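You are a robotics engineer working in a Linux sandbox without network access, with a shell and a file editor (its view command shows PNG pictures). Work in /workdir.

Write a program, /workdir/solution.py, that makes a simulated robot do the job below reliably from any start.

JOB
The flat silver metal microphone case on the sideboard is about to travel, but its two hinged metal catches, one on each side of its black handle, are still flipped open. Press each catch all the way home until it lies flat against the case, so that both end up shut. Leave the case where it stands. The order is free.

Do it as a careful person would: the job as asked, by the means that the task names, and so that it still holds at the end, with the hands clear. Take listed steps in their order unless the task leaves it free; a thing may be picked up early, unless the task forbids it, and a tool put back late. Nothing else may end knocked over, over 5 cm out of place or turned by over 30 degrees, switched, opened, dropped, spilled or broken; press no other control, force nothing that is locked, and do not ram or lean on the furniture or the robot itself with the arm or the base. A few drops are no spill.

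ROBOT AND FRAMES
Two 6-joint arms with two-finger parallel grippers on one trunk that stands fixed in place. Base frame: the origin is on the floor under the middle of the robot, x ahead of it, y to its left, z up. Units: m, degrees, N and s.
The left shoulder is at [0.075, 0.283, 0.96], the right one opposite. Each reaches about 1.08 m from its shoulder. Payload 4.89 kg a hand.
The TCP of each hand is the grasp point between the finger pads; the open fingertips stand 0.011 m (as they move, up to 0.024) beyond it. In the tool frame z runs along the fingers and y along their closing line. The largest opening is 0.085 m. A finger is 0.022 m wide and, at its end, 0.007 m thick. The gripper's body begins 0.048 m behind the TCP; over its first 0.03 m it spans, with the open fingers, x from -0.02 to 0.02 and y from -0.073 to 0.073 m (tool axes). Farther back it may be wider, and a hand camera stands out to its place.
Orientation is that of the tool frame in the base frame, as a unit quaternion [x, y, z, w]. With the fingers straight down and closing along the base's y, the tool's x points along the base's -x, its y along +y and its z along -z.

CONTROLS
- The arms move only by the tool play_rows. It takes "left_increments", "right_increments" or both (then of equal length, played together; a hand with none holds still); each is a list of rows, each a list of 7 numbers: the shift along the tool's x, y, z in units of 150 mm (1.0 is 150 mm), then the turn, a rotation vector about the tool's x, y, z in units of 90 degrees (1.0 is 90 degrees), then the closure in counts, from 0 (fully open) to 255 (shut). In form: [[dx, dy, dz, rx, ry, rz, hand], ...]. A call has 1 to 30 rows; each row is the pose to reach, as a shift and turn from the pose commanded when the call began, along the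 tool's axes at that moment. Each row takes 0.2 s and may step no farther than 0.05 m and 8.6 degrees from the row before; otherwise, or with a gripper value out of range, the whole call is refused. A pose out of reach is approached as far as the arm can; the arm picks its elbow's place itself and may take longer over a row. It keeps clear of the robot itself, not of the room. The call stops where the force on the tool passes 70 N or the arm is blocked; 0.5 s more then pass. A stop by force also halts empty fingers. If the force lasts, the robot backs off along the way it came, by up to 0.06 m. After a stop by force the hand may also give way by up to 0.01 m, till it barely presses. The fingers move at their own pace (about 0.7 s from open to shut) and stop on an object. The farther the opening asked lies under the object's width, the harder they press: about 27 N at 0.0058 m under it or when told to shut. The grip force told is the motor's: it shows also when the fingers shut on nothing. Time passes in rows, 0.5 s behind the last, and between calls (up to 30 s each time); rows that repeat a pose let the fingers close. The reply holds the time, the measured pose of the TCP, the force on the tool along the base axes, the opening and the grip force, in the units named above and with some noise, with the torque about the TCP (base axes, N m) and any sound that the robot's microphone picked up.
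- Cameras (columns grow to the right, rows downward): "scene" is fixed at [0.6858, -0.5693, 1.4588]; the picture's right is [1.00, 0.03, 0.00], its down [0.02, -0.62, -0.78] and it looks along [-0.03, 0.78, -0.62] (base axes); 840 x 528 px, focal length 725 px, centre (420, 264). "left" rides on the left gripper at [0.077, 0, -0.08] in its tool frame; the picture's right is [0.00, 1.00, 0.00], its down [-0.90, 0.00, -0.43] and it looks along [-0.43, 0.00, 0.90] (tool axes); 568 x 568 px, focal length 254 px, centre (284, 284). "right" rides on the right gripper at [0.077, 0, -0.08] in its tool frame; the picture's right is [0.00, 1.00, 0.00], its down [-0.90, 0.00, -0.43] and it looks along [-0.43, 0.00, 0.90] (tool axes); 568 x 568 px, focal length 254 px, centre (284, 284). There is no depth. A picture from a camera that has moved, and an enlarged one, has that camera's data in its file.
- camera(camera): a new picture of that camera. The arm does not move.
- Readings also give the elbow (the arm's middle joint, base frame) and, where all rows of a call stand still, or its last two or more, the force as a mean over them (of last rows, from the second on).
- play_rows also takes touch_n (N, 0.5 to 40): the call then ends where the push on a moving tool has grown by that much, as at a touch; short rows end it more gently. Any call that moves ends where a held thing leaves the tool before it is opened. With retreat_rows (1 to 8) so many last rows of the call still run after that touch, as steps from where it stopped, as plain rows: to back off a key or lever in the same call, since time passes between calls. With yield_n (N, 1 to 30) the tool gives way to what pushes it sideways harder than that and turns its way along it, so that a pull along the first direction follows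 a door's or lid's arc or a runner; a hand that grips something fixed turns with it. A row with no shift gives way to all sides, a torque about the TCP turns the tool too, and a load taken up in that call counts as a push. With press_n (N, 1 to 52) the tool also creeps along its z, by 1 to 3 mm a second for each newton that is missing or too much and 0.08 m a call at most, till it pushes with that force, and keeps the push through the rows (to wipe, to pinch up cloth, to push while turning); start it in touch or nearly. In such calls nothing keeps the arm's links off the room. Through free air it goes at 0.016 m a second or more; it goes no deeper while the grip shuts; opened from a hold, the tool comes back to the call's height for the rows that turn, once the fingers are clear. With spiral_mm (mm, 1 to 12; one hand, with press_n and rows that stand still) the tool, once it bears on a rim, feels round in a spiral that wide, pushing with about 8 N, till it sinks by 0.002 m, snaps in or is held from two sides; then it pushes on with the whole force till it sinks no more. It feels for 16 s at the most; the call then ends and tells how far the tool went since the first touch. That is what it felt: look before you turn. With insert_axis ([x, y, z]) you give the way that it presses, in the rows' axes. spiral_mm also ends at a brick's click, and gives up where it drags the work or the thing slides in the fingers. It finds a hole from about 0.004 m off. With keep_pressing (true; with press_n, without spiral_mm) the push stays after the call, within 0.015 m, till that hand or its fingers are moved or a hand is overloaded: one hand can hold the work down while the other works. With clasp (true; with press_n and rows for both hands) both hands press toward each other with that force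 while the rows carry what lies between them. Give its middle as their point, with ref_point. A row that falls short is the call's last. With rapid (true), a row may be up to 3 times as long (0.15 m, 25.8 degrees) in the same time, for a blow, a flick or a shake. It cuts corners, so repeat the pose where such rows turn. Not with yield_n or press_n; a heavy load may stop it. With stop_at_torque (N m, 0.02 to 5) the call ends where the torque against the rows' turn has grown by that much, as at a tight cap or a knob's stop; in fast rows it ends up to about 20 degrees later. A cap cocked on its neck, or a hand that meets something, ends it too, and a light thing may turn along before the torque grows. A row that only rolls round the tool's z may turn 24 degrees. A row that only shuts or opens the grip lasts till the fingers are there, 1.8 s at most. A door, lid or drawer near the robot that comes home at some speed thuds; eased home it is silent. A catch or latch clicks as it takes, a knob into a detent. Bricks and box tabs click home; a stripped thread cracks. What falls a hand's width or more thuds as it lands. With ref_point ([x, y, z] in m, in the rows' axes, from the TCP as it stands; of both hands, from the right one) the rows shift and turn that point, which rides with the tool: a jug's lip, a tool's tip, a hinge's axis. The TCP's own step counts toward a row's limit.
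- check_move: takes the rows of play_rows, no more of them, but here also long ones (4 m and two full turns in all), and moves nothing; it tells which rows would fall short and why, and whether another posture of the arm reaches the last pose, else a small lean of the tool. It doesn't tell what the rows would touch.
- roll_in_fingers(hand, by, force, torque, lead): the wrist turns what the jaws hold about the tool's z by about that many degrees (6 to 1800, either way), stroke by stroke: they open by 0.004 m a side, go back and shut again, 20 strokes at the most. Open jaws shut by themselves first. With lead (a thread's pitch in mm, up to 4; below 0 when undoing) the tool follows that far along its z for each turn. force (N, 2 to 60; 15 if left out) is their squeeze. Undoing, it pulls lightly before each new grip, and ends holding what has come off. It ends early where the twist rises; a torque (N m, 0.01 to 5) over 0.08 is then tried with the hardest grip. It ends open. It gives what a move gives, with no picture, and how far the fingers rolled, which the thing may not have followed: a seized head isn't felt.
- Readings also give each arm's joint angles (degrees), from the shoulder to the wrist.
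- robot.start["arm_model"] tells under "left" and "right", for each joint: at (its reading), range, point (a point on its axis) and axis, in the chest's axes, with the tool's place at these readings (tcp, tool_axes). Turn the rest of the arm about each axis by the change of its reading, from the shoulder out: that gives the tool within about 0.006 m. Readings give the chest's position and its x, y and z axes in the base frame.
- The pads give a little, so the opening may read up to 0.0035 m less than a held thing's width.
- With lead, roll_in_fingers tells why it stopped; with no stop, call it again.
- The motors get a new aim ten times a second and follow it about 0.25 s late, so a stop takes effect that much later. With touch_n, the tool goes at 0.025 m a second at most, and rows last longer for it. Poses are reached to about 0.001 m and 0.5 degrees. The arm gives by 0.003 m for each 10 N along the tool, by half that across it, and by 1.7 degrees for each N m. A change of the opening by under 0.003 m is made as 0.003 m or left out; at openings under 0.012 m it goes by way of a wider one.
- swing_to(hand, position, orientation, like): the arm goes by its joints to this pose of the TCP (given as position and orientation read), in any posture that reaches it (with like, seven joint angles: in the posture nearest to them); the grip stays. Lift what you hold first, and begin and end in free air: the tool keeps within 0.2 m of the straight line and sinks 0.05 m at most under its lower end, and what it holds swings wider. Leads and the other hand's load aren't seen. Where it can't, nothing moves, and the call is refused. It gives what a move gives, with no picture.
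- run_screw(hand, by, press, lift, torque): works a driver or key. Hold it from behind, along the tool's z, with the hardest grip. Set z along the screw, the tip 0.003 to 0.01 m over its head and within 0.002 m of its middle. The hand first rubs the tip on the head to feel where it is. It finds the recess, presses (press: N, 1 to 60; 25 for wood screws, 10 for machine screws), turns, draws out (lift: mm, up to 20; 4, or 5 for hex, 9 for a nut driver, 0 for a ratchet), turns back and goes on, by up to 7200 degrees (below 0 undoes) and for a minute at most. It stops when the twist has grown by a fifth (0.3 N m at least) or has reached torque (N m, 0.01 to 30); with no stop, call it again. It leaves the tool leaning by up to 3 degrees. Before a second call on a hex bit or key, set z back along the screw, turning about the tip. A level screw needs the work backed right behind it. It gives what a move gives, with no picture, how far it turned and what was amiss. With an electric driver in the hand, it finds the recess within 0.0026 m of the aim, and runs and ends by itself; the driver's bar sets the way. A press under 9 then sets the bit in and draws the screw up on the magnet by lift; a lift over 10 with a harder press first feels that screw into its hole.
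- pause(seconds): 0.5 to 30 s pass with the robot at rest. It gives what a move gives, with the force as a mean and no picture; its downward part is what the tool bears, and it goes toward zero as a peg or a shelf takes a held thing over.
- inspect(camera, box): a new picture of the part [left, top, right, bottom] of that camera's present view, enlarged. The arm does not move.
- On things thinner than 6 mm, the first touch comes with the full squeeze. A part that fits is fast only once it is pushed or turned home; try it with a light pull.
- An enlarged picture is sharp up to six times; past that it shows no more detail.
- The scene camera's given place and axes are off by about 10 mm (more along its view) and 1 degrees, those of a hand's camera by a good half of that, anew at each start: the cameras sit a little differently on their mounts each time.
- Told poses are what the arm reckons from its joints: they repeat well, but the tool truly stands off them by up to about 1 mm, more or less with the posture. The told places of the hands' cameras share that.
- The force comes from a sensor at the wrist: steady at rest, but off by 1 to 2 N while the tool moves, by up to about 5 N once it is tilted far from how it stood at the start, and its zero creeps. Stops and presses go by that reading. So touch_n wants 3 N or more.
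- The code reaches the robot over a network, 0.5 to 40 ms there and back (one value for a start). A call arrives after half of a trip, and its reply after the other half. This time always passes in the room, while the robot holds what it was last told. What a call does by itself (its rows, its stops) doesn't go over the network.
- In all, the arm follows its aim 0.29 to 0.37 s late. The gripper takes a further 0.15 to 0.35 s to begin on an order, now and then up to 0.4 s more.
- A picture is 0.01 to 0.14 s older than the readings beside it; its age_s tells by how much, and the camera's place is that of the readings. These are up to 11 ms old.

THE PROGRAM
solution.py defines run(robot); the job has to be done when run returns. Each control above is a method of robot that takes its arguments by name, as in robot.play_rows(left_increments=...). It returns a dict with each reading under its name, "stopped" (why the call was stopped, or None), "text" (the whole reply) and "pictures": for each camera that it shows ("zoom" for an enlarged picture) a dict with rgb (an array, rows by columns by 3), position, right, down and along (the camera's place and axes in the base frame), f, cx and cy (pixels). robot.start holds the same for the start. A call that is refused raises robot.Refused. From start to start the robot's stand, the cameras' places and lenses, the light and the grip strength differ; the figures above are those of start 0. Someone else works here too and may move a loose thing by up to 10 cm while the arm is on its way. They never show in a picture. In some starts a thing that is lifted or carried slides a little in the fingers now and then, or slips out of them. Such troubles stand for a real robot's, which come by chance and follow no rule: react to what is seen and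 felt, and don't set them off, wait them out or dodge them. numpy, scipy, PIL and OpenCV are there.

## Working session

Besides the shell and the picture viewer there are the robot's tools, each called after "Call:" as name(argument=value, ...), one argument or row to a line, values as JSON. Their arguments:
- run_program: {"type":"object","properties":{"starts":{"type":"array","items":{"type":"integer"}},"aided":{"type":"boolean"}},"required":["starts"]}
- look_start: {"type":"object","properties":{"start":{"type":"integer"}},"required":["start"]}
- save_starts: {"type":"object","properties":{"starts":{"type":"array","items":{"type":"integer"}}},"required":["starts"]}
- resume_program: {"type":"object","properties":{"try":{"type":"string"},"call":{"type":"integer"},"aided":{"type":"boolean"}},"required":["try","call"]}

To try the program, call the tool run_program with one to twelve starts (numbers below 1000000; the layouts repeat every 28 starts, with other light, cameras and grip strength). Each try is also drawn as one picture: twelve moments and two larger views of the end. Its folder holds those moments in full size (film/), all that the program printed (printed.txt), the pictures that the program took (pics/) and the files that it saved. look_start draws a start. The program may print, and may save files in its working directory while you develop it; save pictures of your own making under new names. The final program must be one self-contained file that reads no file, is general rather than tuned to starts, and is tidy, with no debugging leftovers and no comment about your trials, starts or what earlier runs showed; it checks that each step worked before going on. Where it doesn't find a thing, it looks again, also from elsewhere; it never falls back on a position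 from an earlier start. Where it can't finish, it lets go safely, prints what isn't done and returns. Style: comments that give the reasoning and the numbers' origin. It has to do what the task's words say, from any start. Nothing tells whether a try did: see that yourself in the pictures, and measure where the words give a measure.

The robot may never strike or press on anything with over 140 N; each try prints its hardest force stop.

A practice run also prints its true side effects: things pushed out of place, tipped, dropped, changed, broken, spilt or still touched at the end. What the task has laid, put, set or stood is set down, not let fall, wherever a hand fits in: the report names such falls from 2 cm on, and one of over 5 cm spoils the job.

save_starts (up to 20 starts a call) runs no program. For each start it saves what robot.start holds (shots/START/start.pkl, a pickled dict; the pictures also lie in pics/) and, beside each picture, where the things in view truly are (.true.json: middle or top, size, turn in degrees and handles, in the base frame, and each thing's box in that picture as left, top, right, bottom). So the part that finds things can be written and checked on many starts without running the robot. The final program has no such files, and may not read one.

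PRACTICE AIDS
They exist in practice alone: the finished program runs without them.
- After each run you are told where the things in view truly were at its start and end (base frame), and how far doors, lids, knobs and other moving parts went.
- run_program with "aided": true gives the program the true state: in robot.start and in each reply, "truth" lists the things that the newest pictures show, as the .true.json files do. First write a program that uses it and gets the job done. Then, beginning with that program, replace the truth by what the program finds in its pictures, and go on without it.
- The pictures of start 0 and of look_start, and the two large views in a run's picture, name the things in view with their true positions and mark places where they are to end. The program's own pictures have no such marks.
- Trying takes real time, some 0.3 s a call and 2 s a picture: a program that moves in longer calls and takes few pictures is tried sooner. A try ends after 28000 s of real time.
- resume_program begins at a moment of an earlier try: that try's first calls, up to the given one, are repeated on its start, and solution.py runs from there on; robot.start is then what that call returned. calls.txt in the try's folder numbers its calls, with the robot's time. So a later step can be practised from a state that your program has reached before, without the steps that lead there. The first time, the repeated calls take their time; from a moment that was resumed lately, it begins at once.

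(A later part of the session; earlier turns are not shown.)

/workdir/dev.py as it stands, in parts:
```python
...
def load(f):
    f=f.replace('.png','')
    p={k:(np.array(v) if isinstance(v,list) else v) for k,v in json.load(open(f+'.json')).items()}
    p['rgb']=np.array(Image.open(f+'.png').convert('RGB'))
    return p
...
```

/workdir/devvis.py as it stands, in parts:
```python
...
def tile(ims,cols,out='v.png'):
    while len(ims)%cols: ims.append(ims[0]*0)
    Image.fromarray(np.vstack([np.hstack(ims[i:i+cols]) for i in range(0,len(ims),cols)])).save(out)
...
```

View /workdir/v.png

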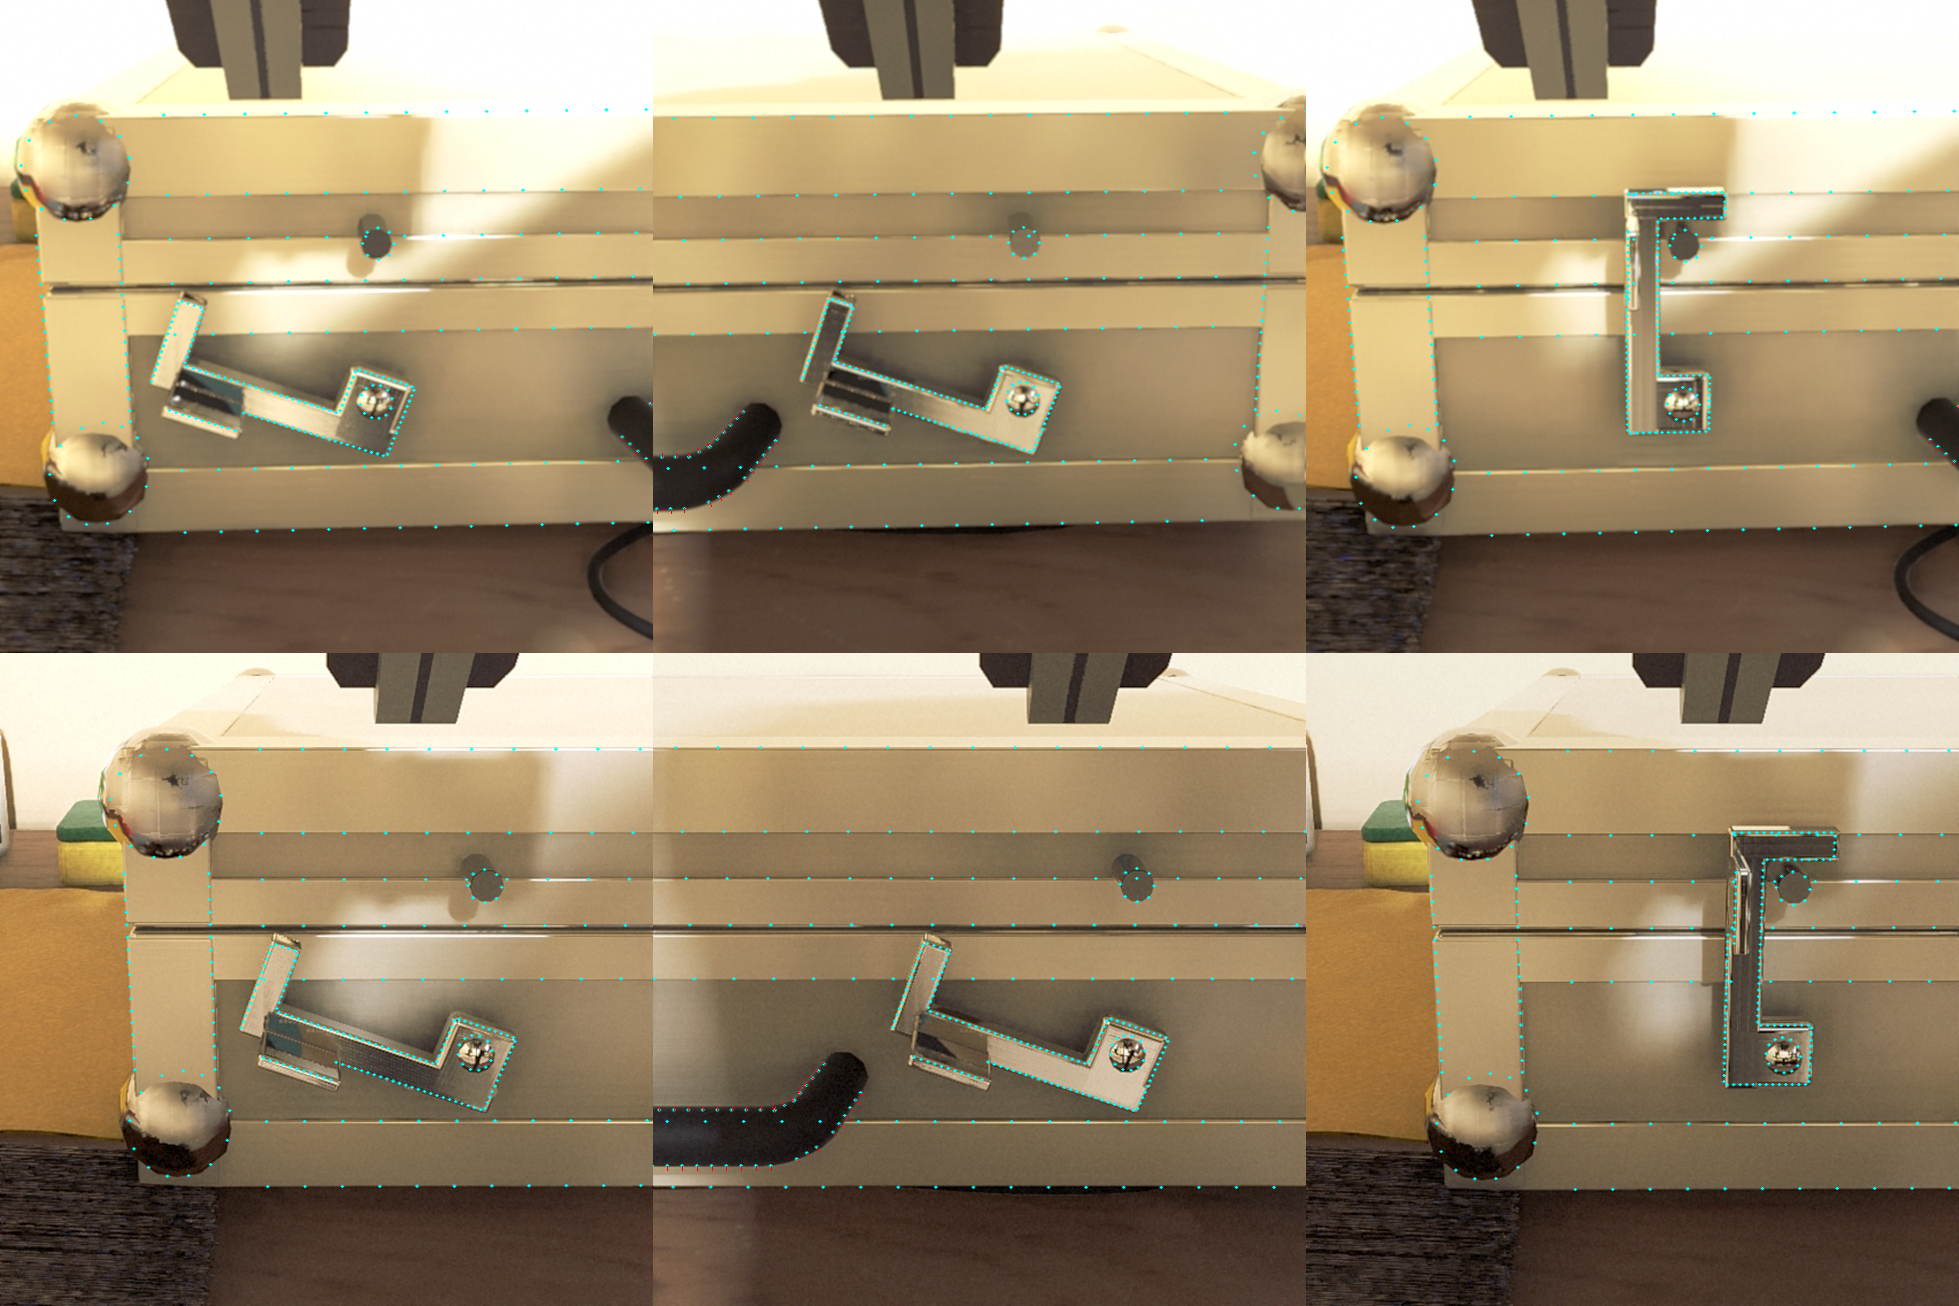

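```bash
cd /workdir; cat > solution.py <<'E'
"""Shut the two catches of the microphone case.

Each catch is a flat hook on the case's front. It swivels on a rivet, from lying to the left
(open, 70 degrees) to upright with its nose over a peg on the lid (shut, 0 degrees), and has a
thumb tab that stands out toward the robot. The program finds the case by fitting an outline of
its front to pictures of a hand camera, sets the shut fingertips under the tab, pushes it round
its arc, presses it lightly against its stop, and then looks whether the hook stands upright.

Case frame: the origin lies on the front, midway between the rivets; x runs to the right, y up
and z out of the front. Shapes are in mm, poses in m, angles in degrees.
"""
import cv2
import numpy as np
from scipy.optimize import minimize
from scipy.spatial.transform import Rotation

MM = 0.001

# The case's hardware, measured in enlarged pictures of it.
RIVET_X = {'right': 114.0, 'left': -114.0}
HOOK_Z = 7.7            # the hook's face; the tab stands out 13 mm farther
HOOK_BACK = 12.8        # from the rivet to the hook's back, with which the tab is flush
OPEN_ANGLE = 70.0
SHUT_WITHIN = 2.0       # 1.7 mm at the hook's nose, and twice what a picture can tell

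# The shut fingers point 40 degrees down. Much flatter, and the camera under them would hang as
# low as the top that the case lies on; much steeper, and they would not get under the tab.
PITCH = 40.0
TIP_EDGE = np.array([-11.0, 0.0, 22.2]) * MM    # middle of the pads' upper end edge, tool frame
TIP_RADIUS = 12.7       # how far the fingers stand out from that edge toward the tab, all round
TIP_Z = HOOK_Z + 1      # that deep, they overlap the tab by 12 mm and clear the front by 9 mm
CLEAR_Z = 45.0          # in front of all that stands out: the handle ends at 30 mm

# A hook turns under 1.5 N, and the light case begins to slide at about 6 N.
GUARD_N = 4.0           # hook plus the sensor's error in motion
HOME_N = 2.5            # read at rest, where the sensor is good to 0.5 N
PRESS_STEP = 0.7        # arm and fingers give 0.5 mm per N, so a step adds 1.4 N
ATTEMPTS = 4

# A hand's camera goes to these places to search: no farther out than the hands start, a hand's
# width over the shoulders, facing ahead or inward. (hand, place, heading)
OUTLOOKS = [('right', (0.33, -0.05, 1.07), 0), ('left', (0.33, 0.15, 1.07), 0),
            ('right', (0.33, -0.35, 1.12), 15), ('left', (0.33, 0.40, 1.12), -15),
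            ('right', (0.30, -0.10, 1.22), 0)]

# Least mean edge support that counts as seen: about midway between what an outline gets where
# it belongs and the best it gets on other things.
SEEN_FINGERS, SEEN_FRONT, SEEN_HOOK = 0.22, 0.10, 0.13


class Trouble(Exception):
    """A step did not work and cannot be put right."""


def turn(axis, degrees):
    return Rotation.from_euler(axis, degrees, degrees=True).as_matrix()


def unit(vectors):
    return vectors / np.linalg.norm(vectors, axis=-1, keepdims=True)


def grid(*ranges):
    return np.stack(np.meshgrid(*ranges), axis=-1).reshape(-1, len(ranges))


def facing(heading):
    """Axes of an upright case front that is faced along this heading."""
    return turn('z', heading) @ np.array([[0.0, 0, -1], [-1, 0, 0], [0, 1, 0]])


def pointing(heading):
    """Tool axes for this heading: fingers side by side, PITCH down, camera underneath."""
    return turn('z', heading) @ turn('y', 90 + PITCH)


# ---------------------------------------------------------------------------------------------
# Outlines. One row per edge point: place (3), direction (3), radius of the round part whose
# silhouette it is, and whether it is known which side of the edge is the brighter one.

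def line(corners, step, radius=0.0, signed=False):
    corners = np.array(corners, float)
    rows = []
    for a, b in zip(corners[:-1], corners[1:]):
        count = max(1, round(np.linalg.norm(b - a) / step))
        rows += [[*(a + (b - a) * (k + 0.5) / count) * MM, *unit(b - a), radius * MM, signed]
                 for k in range(count)]
    return np.array(rows)


def ring(centre, radius, count):
    return np.array([[*np.array(centre) * MM, np.cos(t), np.sin(t), 0, radius * MM, 0]
                     for t in np.linspace(0, 2 * np.pi, count, endpoint=False)])


def front_outline(step):
    """What does not move on the front: frame strips, seam, ball corners, pegs and handle."""
    parts = [line([(-165, y, 0), (165, y, 0)], 3 * step)
             for y in (-39.4, -22.0, 13.7, 26.4, 37.1, 47.6, 65.9)]
    for side in (-1, 1):
        parts += [line([(side * x, -10, 0), (side * x, 40, 0)], step) for x in (172.2, 190.7)]
        parts += [ring((side * 181.2, y, -3), 11.9, round(40 / step)) for y in (-24.2, 53.4)]
    parts += [ring((x, 39, 10.7), 3.4, round(24 / step)) for x in RIVET_X.values()]
    half = [(50.8, -10, 0), (46.3, -10, 18.5), (41.4, -10, 24.5)]
    handle = half + [(-x, y, z) for x, y, z in half[::-1]]
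    parts += [line(way, step, radius=5.3, signed=True) for way in (handle, handle[::-1])]
    return np.vstack(parts)


def hook_outline(side, angle):
    """A hook's face and rivet. The tab is left out: it mirrors the hook and shows false edges."""
    corners = [(-HOOK_BACK, 50), (8.8, 50), (8.8, 44.3), (-5.8, 44.3), (-5.8, 7), (6, 7),
               (6, -7.4), (-HOOK_BACK, -7.4), (-HOOK_BACK, 28)]
    edges = np.vstack([line([(x, y, HOOK_Z) for x, y in corners], 1.5),
                       ring((0, 0, HOOK_Z), 3.7, 12)])
    spin = turn('z', angle)
    edges[:, :3] = edges[:, :3] @ spin.T + [RIVET_X[side] * MM, 0, 0]
    edges[:, 3:6] = edges[:, 3:6] @ spin.T
    return edges


def finger_outline():
    """The shut fingertips from the camera's side, tool frame: black backs round grey pads."""
    back = [(7.5, 7, 18.5), (7.5, 10.6, 18.5), (7.5, 12.7, 13.4), (7.5, 12.7, -8)]
    other_back = [(x, -y, z) for x, y, z in back[::-1]]
    pad_end = [(11, -5.75, 15), (11, -5.75, 22.2), (11, 5.75, 22.2), (11, 5.75, 15)]
    pad_root = [(11, -5.75, 12), (11, -5.75, -12), (11, 5.75, -12), (11, 5.75, 12)]
    return np.vstack([line(way, 1.0, signed=True) for way in (back, other_back, pad_end, pad_root)])


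# ---------------------------------------------------------------------------------------------
# Fitting outlines to pictures. A pose is (axes as columns, origin) in the base frame.

class View:
    """A picture, reduced to how strong and which way its edges are."""

    def __init__(self, picture, mount_error):
        self.axes = np.array([picture[name] for name in ('right', 'down', 'along')], float)
        self.place = np.array(picture['position'], float) + mount_error @ self.axes
        self.f = picture['f']
        self.centre = np.array([picture['cx'], picture['cy']]) - 0.5
        # The logarithm makes edges alike in light and shade; the 20 keeps the grain of black down.
        self.grey = np.log(picture['rgb'].astype(np.float32).mean(axis=2) + 20)
        smooth = cv2.GaussianBlur(self.grey, (0, 0), 0.7)
        slope = (cv2.Sobel(smooth, -1, 1, 0) + 1j * cv2.Sobel(smooth, -1, 0, 1)) / 8
        # Strength levels off from 4 % a pixel on, so glints count no more than plain edges.
        signed = slope / (np.abs(slope) + 0.04)
        # With its angle doubled, an edge is the same whichever side is brighter, as chrome needs.
        unsigned = signed ** 2 / (np.abs(signed) + 1e-6)
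        self.field = np.dstack([signed.real, signed.imag, unsigned.real, unsigned.imag])
        self.ridges = {}

    def ray(self, pixel):
        return unit(np.append((pixel - self.centre) / self.f, 1) @ self.axes)

    def project(self, edges, axes, origins):
        """Pixels and picture normals of the edge points, for each of several poses."""
        to_camera = (self.axes @ axes).transpose(0, 2, 1)
        points = edges[:, :3] @ to_camera + ((origins - self.place) @ self.axes.T)[:, None]
        normals = unit(np.cross(edges[:, 3:6] @ to_camera, points))
        points = points + edges[:, 6:7] * normals
        pixels = self.centre + self.f * points[..., :2] / np.maximum(points[..., 2:], 0.01)
        return pixels.astype(np.float32), unit(normals[..., :2])

    def support(self, edges, axes, origins, blur):
        """For each pose, how well the outline lies on like-directed edges, give or take blur px."""
        if blur not in self.ridges:
            # Less the wider surroundings, so that a merely stripy region earns nothing.
            self.ridges[blur] = (cv2.GaussianBlur(self.field, (0, 0), blur)
                                 - cv2.GaussianBlur(self.field, (0, 0), 4 * blur))
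        means = []
        for k in range(0, len(origins), 500):
            pixels, normals = self.project(edges, axes[k:k + 500], origins[k:k + 500])
            found = cv2.remap(self.ridges[blur], pixels, None, cv2.INTER_LINEAR)
            c, s = normals[..., 0], normals[..., 1]
            signed = found[..., 0] * c + found[..., 1] * s
            unsigned = found[..., 2] * (c * c - s * s) + found[..., 3] * 2 * c * s
            means.append(np.where(edges[:, 7] > 0, signed, unsigned).mean(axis=1))
        return np.concatenate(means)

    def in_sight(self, edges, axes, origin):
        pixels = self.project(edges, axes[None], origin[None])[0][0]
        return edges[np.all((pixels > 0) & (pixels < self.grey.shape[::-1]), axis=1)]


def climb(view, edges, axes, origin, blurs, may_turn=True):
    """From this pose uphill in support, through ever smaller blurs: (support, axes, origin)."""
    centre = edges[:, :3].mean(axis=0)
    pixel = np.linalg.norm(origin + axes @ centre - view.place) / view.f
    free = 6 if may_turn else 3

    def poses(x):
        # Scaled so that a unit of each unknown shifts the outline by roughly a pixel.
        x = np.pad(x, ((0, 0), (0, 6 - free))) * pixel
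        turned = axes @ Rotation.from_rotvec(x[:, 3:] / [0.03, 0.05, 0.1]).as_matrix()
        return turned, origin + (x[:, :3] * [1, 1, 2]) @ view.axes + (axes - turned) @ centre

    def loss(x, blur):
        nudges = 0.3 * np.vstack([np.zeros(free), np.eye(free), -np.eye(free)])
        values = -30 * view.support(edges, *poses(x + nudges), blur)
        return values[0], (values[1:free + 1] - values[free + 1:]) / 0.6

    x = np.zeros(free)
    for blur in blurs:
        best = minimize(loss, x, args=(blur,), jac=True, method='L-BFGS-B',
                        options={'maxiter': 40, 'ftol': 1e-5})
        x = best.x
    turned, moved = poses(x[None])
    return -best.fun / 30, turned[0], moved[0]


def best_fit(view, edges, axes, origins, blurs, may_turn=True):
    """Climb from the four best of many guessed poses and keep the highest summit."""
    axes = np.broadcast_to(axes, (len(origins), 3, 3))
    ranked = np.argsort(-view.support(edges, axes, origins, blurs[0]))
    fits = [climb(view, edges, axes[k], origins[k], blurs, may_turn) for k in ranked[:4]]
    return max(fits, key=lambda fit: fit[0])


def dark_bars(view, count=6):
    """Rays to the plainest level dark bars on a bright ground; the handle is one of them."""
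    depth = np.zeros_like(view.grey)
    for thick in (3, 4, 6, 8, 11, 15):      # the handle's thickness in px from 0.9 to 0.2 m
        bar = cv2.blur(view.grey, (5 * thick + 1 - thick % 2, thick // 2 | 1))
        ground = np.minimum(np.roll(bar, thick, axis=0), np.roll(bar, -thick, axis=0))
        depth = np.maximum(depth, ground - bar)
    peaks = np.argwhere((depth > 0.05) & (depth == cv2.dilate(depth, np.ones((15, 41)))))
    rays = [view.ray(peak[::-1]) for peak in sorted(peaks, key=lambda peak: -depth[tuple(peak)])]
    # Down to 8 degrees under the level, the hand's own fingers fill the picture.
    return [ray for ray in rays if ray[2] < -np.sin(np.radians(8))][:count]


def search_front(view):
    """Look for the case anywhere in the picture: its pose, or None."""
    # Each bar may be any part of the handle, at any distance within reach, turned either way.
    distance, heading, along = grid(np.geomspace(0.2, 0.9, 50), np.arange(-48, 49, 4),
                                    np.arange(-30, 31, 5)).T
    axes = facing(heading)
    on_handle = np.column_stack([along, np.tile([-10, 24.5], (len(along), 1))]) * MM
    to_origin = -np.einsum('kij,kj->ki', axes, on_handle)
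    best = (SEEN_FRONT, None, None)
    for ray in dark_bars(view):
        origins = view.place + distance[:, None] * ray + to_origin
        _, *pose = best_fit(view, front_outline(8), axes, origins, (2,))
        best = max(best, climb(view, front_outline(3), *pose, (2, 1)), key=lambda fit: fit[0])
    return None if best[1] is None else best[1:]


def hook_angle(view, side, axes, origin):
    """The angle at which the hook's outline fits best: (support, angle)."""
    angles = np.arange(-10, OPEN_ANGLE + 15, 0.25)
    rivet = np.array([RIVET_X[side] * MM, 0, 0])
    turned = axes @ turn('z', angles)
    support = view.support(hook_outline(side, 0), turned, origin + (axes - turned) @ rivet, 1.5)
    return support.max(), angles[support.argmax()]


def fit_hook(view, side, axes, origin):
    """Fit a close view of one hook, near the known pose: (axes, origin, angle), or None."""
    front = view.in_sight(front_outline(2), axes, origin)
    shifts = grid(np.arange(-14, 15, 1), np.arange(-10, 11, 1), (-8, -4, 0, 4, 8)) * MM
    _, axes, origin = best_fit(view, front, axes, origin + shifts @ axes.T, (3, 1.5), False)
    _, angle = hook_angle(view, side, axes, origin)
    both = np.vstack([front, hook_outline(side, angle)])
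    _, axes, origin = climb(view, both, axes, origin, (3, 1.5))
    support, angle = hook_angle(view, side, axes, origin)
    return (axes, origin, angle) if support > SEEN_HOOK else None


# ---------------------------------------------------------------------------------------------

class Hand:
    """One arm with its camera. It keeps the commanded pose, since rows count from that."""

    def __init__(self, robot, name):
        self.robot, self.name = robot, name
        self.reply = robot.start
        self.axes, self.place = self.measured()
        lens = robot.start['pictures'][name]
        self.f, self.centre = lens['f'], np.array([lens['cx'], lens['cy']])
        self.picture_size = np.array(lens['rgb'].shape[1::-1])
        self.camera_axes = np.array([lens[k] for k in ('right', 'down', 'along')]) @ self.axes
        self.camera_place = (lens['position'] - self.place) @ self.axes
        self.mount_error = None
        self.parked = False

    def measured(self):
        return (Rotation.from_quat(self.reply[f'{self.name}_orientation']).as_matrix(),
                np.array(self.reply[f'{self.name}_position'], float))

    def play(self, poses, **options):
        """Go through these (axes, place) with the fingers shut. False if the call was stopped."""
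        self.parked = False
        for k in range(0, len(poses), 30):
            batch = poses[k:k + 30]
            rows = [[*((place - self.place) @ self.axes / 0.15).tolist(),
                     *(Rotation.from_matrix(self.axes.T @ axes).as_rotvec(True) / 90).tolist(), 255]
                    for axes, place in batch]
            self.reply = self.robot.play_rows(**{f'{self.name}_increments': rows}, **options)
            if self.reply['stopped']:
                self.axes, self.place = self.measured()
                return False
            self.axes, self.place = batch[-1]
        return True

    def move(self, axes, place, step=0.04, **options):
        """Go straight to a pose, in rows within the limits, and rest there for two more."""
        spin = Rotation.from_matrix(self.axes.T @ axes).as_rotvec()
        shift = place - self.place
        count = 1 + int(max(np.linalg.norm(shift) / step, np.degrees(np.linalg.norm(spin)) / 7.5))
        return self.play([(self.axes @ Rotation.from_rotvec(spin * t).as_matrix(),
                           self.place + shift * t)
                          for t in [*np.arange(1, count + 1) / count, 1, 1]], **options)

    def travel(self, axes, place):
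        """A move through free air, which has to arrive."""
        if not self.move(axes, place):
            raise Trouble(f"the {self.name} arm was stopped: {self.reply['stopped']}")
        if np.linalg.norm(self.measured()[1] - place) > 0.01:
            self.axes, self.place = self.measured()
            raise Trouble(f'the {self.name} arm does not reach {place.round(2)}')

    def force(self):
        return np.array(self.reply[f'{self.name}_mean force'])

    def park(self):
        """Back and out to its own side, clear of the furniture and of the other arm's way."""
        if not self.parked:
            self.travel(pointing(0), np.array([0.45, 0.48 if self.name == 'left' else -0.48, 1.15]))
            self.parked = True

    def bring_camera(self, place, heading):
        axes = pointing(heading)
        self.travel(axes, place - axes @ self.camera_place)

    def view(self):
        picture = self.robot.camera(camera=self.name)['pictures'][self.name]
        return View(picture, self.mount_error)

    def close_view(self, target, radius):
        """An enlarged picture of what lies within this radius of the target."""
        error = np.zeros(3) if self.mount_error is None else self.mount_error
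        seen = self.camera_axes @ ((target - self.place) @ self.axes - self.camera_place) - error
        half = min(self.f * radius / seen[2], self.picture_size.min() / 2)
        middle = np.clip(self.centre + self.f * seen[:2] / seen[2], half, self.picture_size - half)
        box = [int(edge) for edge in (*(middle - half), *(middle + half))]
        return View(self.robot.inspect(camera=self.name, box=box)['pictures']['zoom'], error)

    def calibrate(self):
        """Learn how far the camera sits off its given place, from where it shows the fingertips.

        That can be more than the tab is wide. Corrected so, the camera is right at the fingertips,
        and what is left, its degree of tilt, comes to a millimetre or two at the hook.
        """
        if self.mount_error is None:
            axes, place = self.measured()
            view = self.close_view(place + axes @ [0.011, 0, 0.005], 0.04)
            across = np.arange(-24, 25)
            guesses = place + grid(across, across, np.arange(-24, 25, 6)) * MM @ view.axes
            _, _, seen = best_fit(view, finger_outline()[::2], axes, guesses, (5,), False)
            support, _, seen = climb(view, finger_outline(), axes, seen, (3, 1.5), False)
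            if support > SEEN_FINGERS:
                self.mount_error = view.axes @ (place - seen)
        return self.mount_error is not None


class Job:
    def __init__(self, robot):
        self.hands = {name: Hand(robot, name) for name in ('left', 'right')}
        self.axes = self.origin = None      # the case's pose as last seen
        self.shut = dict.fromkeys(RIVET_X, False)

    def at(self, side, x, y, z):
        """The base-frame place of a point given in mm from a hook's rivet, along the case's axes."""
        return self.origin + self.axes @ np.array([RIVET_X[side] + x, y, z]) * MM

    def heading(self):
        return np.degrees(np.arctan2(-self.axes[1, 2], -self.axes[0, 2]))

    def take(self, name):
        """Give this hand the room in front of the case."""
        self.hands['left' if name == 'right' else 'right'].park()
        return self.hands[name]

    def find_case(self):
        for name, place, heading in OUTLOOKS:
            hand = self.take(name)
            hand.bring_camera(np.array(place), heading)
            pose = hand.calibrate() and search_front(hand.view())
            if pose:
                self.axes, self.origin = pose
                return
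        raise Trouble('the case was not seen from anywhere')

    def look_at_hook(self, side):
        """Measure a hook from close by, with the hand on its side: (hand, angle).

        The case is loose and may have been moved, so where the hook is not where it was, the
        search begins anew; the next look is then taken from a little to one side.
        """
        for aside in (0, 25, -25, 0):
            hand = self.take('left' if self.at(side, 0, 0, 0)[1] > 0 else 'right')
            # From here the fingers hang over the lid's height and leave the whole front in sight.
            hand.bring_camera(self.at(side, -20 + aside, 105, 185), self.heading())
            if hand.calibrate():
                view = hand.close_view(self.at(side, -10, 12, 0), 0.085)
                fit = fit_hook(view, side, self.axes, self.origin)
                if fit:
                    self.axes, self.origin, angle = fit
                    return hand, angle
            self.find_case()
        raise Trouble(f'the {side} catch could not be made out')

    def push_hook(self, hand, side, angle, guard):
        """Push a hook from this angle to its stop and draw back. Whether the stop was felt."""
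        axes = pointing(self.heading())

        def tcp(x, y, z=TIP_Z):
            return self.at(side, x, y, z) - axes @ TIP_EDGE

        def behind_tab(hook):
            # The tab runs from 28 to 45 mm along the hook. The fingers begin at its inner end,
            # which keeps them 9 mm off the handle, and end at its middle.
            along = np.interp(hook, (0, OPEN_ANGLE), (37, 30))
            return (turn('z', hook) @ [-HOOK_BACK - TIP_RADIUS, along, 0])[:2]

        # In 8 degrees (4 mm) behind the tab, and round to 4 degrees (2.5 mm) short of home.
        arc = [behind_tab(hook) for hook in np.linspace(max(angle, 0) + 8, 4, 18)]
        home = False
        if (hand.move(axes, tcp(*arc[0], CLEAR_Z), step=0.005, touch_n=guard)
                and hand.move(axes, tcp(*arc[0]), step=0.004, touch_n=guard)):
            unloaded = hand.force()
            if hand.play([(axes, tcp(*point)) for point in arc], touch_n=guard):
                # The last of the way goes step by step, so that the case is not shoved along.
                # It allows for 5 mm beyond where the picture puts the stop.
                for extra in np.arange(PRESS_STEP, 7.5, PRESS_STEP):
                    if not hand.move(axes, tcp(arc[-1][0] + extra, arc[-1][1])):
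                        break
                    home = (unloaded - hand.force()) @ self.axes[:, 0] > HOME_N
                    if home:
                        break
        self.draw_back(hand)
        return home

    def draw_back(self, hand):
        """Off the tab first, lest the pads drag the hook along, then straight out from the front."""
        hand.travel(hand.axes, hand.place + self.axes @ np.array([-4, -1, 2]) * MM)
        hand.travel(hand.axes, hand.place + self.axes[:, 2] * CLEAR_Z * MM)

    def shut_hook(self, side):
        hand, angle = self.look_at_hook(side)
        felt = False
        for attempt in range(ATTEMPTS):
            if angle < SHUT_WITHIN and (felt or attempt == 0):
                break
            # A stiff hook gets a little more force each time, still too little to do harm.
            felt = self.push_hook(hand, side, angle, GUARD_N + attempt)
            hand, angle = self.look_at_hook(side)
        self.shut[side] = angle < SHUT_WITHIN
        print(f'The {side} catch stands at {angle:.1f} degrees (0 is shut).')

    def withdraw(self):
        """Leave the hands clear, the one that is at the case first."""
        for hand in sorted(self.hands.values(), key=lambda hand: hand.place[2]):
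            hand.park()


def run(robot):
    job = Job(robot)
    try:
        job.find_case()
        for side in RIVET_X:
            job.shut_hook(side)
    except (Trouble, robot.Refused) as why:
        print(f'Given up: {why}')
    try:
        job.withdraw()
    except (Trouble, robot.Refused) as why:
        print(f'The hands could not be drawn back: {why}')
    for side, shut in job.shut.items():
        if not shut:
            print(f'Not done: the {side} catch is not shut.')
E
cat > t4.py <<'E'
import solution as S, numpy as np, glob, pickle, time, sys
from dev import load
from scipy.spatial.transform import Rotation
def getrun(d):
    log,T=pickle.load(open(d+'/log.pkl','rb'))
    g=sorted(f for f in glob.glob(d+'/pics/*.png') if '/000_' not in f)
    return {l[0]:(load(f),l) for l,f in zip(log,g)},T
print(S.pointing(0).round(2))
oc=S.climb; rec=[]
def climb(v,e,a,o,b,m=True):
    r=oc(v,e,a,o,b,m)
    if b==(2,1): rec.append(round(r[0],3))
    return r
S.climb=climb
for d in sorted(glob.glob('runs/007_*')):
    P,T=getrun(d); pic,l=P['tips']
    v=S.View(pic,np.zeros(3)); R=Rotation.from_quat(l[4]).as_matrix(); p=np.array(l[3])
    sh=S.grid(np.arange(-20,21,1.),np.arange(-20,21,1.),np.arange(-18,19,6.))*.001
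    s,_,o=S.best_fit(v,S.finger_outline(),R,p+sh@v.axes,(6,3,1.5),False); off=v.axes@(p-o)
    print(d,round(s,2),off.round(4))
    piv={k:np.array(T[f'microphone case {k} catch']['pivot']) for k in ('left','right')}
    for tag in ('survey2','front','survey'):
        rec.clear(); t=time.time()
        pose=S.search_front(S.View(P[tag][0],off))
        print('  ',tag,rec,None if pose is None else [((pose[1]+pose[0]@[S.RIVET_X[k]*.001,0,.007]-piv[k])*1000).round(1) for k in piv],round(time.time()-t,1))
    for tag in ('right open','right shut','left open','left shut'):
        k=tag.split()[0]; v=S.View(P[tag][0],off); t=time.time()
        a,o,ang=S.fit_hook(v,k,*pose)
        print('  ',tag,ang,round(S.hook_angle(v,k,a,o)[0],3),((o+a@[S.RIVET_X[k]*.001,0,.007]-piv[k])*1000).round(1),round(time.time()-t,1))
E
python3 t4.py
```

```text
[[-0.64  0.    0.77]
 [ 0.    1.    0.  ]
 [-0.77  0.   -0.64]]
runs/007_start0 0.4 [-0.0078  0.0052 -0.0149]
   survey2 [np.float64(0.105), np.float64(0.076), np.float64(0.098), np.float64(0.068), np.float64(0.142), np.float64(0.182)] [array([-5.7,  0.8, -2.4]), array([ 1.7,  0.9, -3.3])] 3.1
   front [np.float64(0.08), np.float64(0.064), np.float64(0.051), np.float64(0.078), np.float64(0.099), np.float64(0.122)] [array([ 428.4,  172.4, -127. ]), array([ 394.7,  175.1, -115.3])] 3.1
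   survey [np.float64(0.1), np.float64(0.119), np.float64(0.113), np.float64(0.107), np.float64(0.238), np.float64(0.162)] [array([-4.8,  1.8, -0. ]), array([-0.3,  1.8, -0.3])] 2.9
   right open 69.75 0.304 [-0.9  0.7  0.6] 0.3
   right shut -0.25 0.267 [-0.5 -0.3  0.3] 0.2
   left open 70.0 0.289 [-0.9 -0.2  0.1] 0.3
   left shut 0.0 0.231 [-1.9 -0.8  0.5] 0.3
runs/007_start1 0.39 [ 0.0128  0.0019 -0.002 ]
   survey2 [np.float64(0.073), np.float64(0.124), np.float64(0.113), np.float64(0.168), np.float64(0.162), np.float64(0.21)] [array([-0.9, -3.6,  1.1]), array([ 2.3, -3.6, -2.3])] 3.1
   front [np.float64(0.102), np.float64(0.115), np.float64(0.094), np.float64(0.094), np.float64(0.089), np.float64(0.096)] [array([ 487.5,  152.8, -135.6]), array([ 473. ,  153.2, -132.4])] 3.2
   survey [np.float64(0.107), np.float64(0.121), np.float64(0.128), np.float64(0.105), np.float64(0.126), np.float64(0.089)] [array([  75.7, -320.5,  -68. ]), array([ 108.5, -317.8,  -77.3])] 3.1Traceback (most recent call last):
  File "/workdir/t4.py", line 28, in <module>
    a,o,ang=S.fit_hook(v,k,*pose)
    ^^^^^^^
TypeError: cannot unpack non-iterable NoneType object
```

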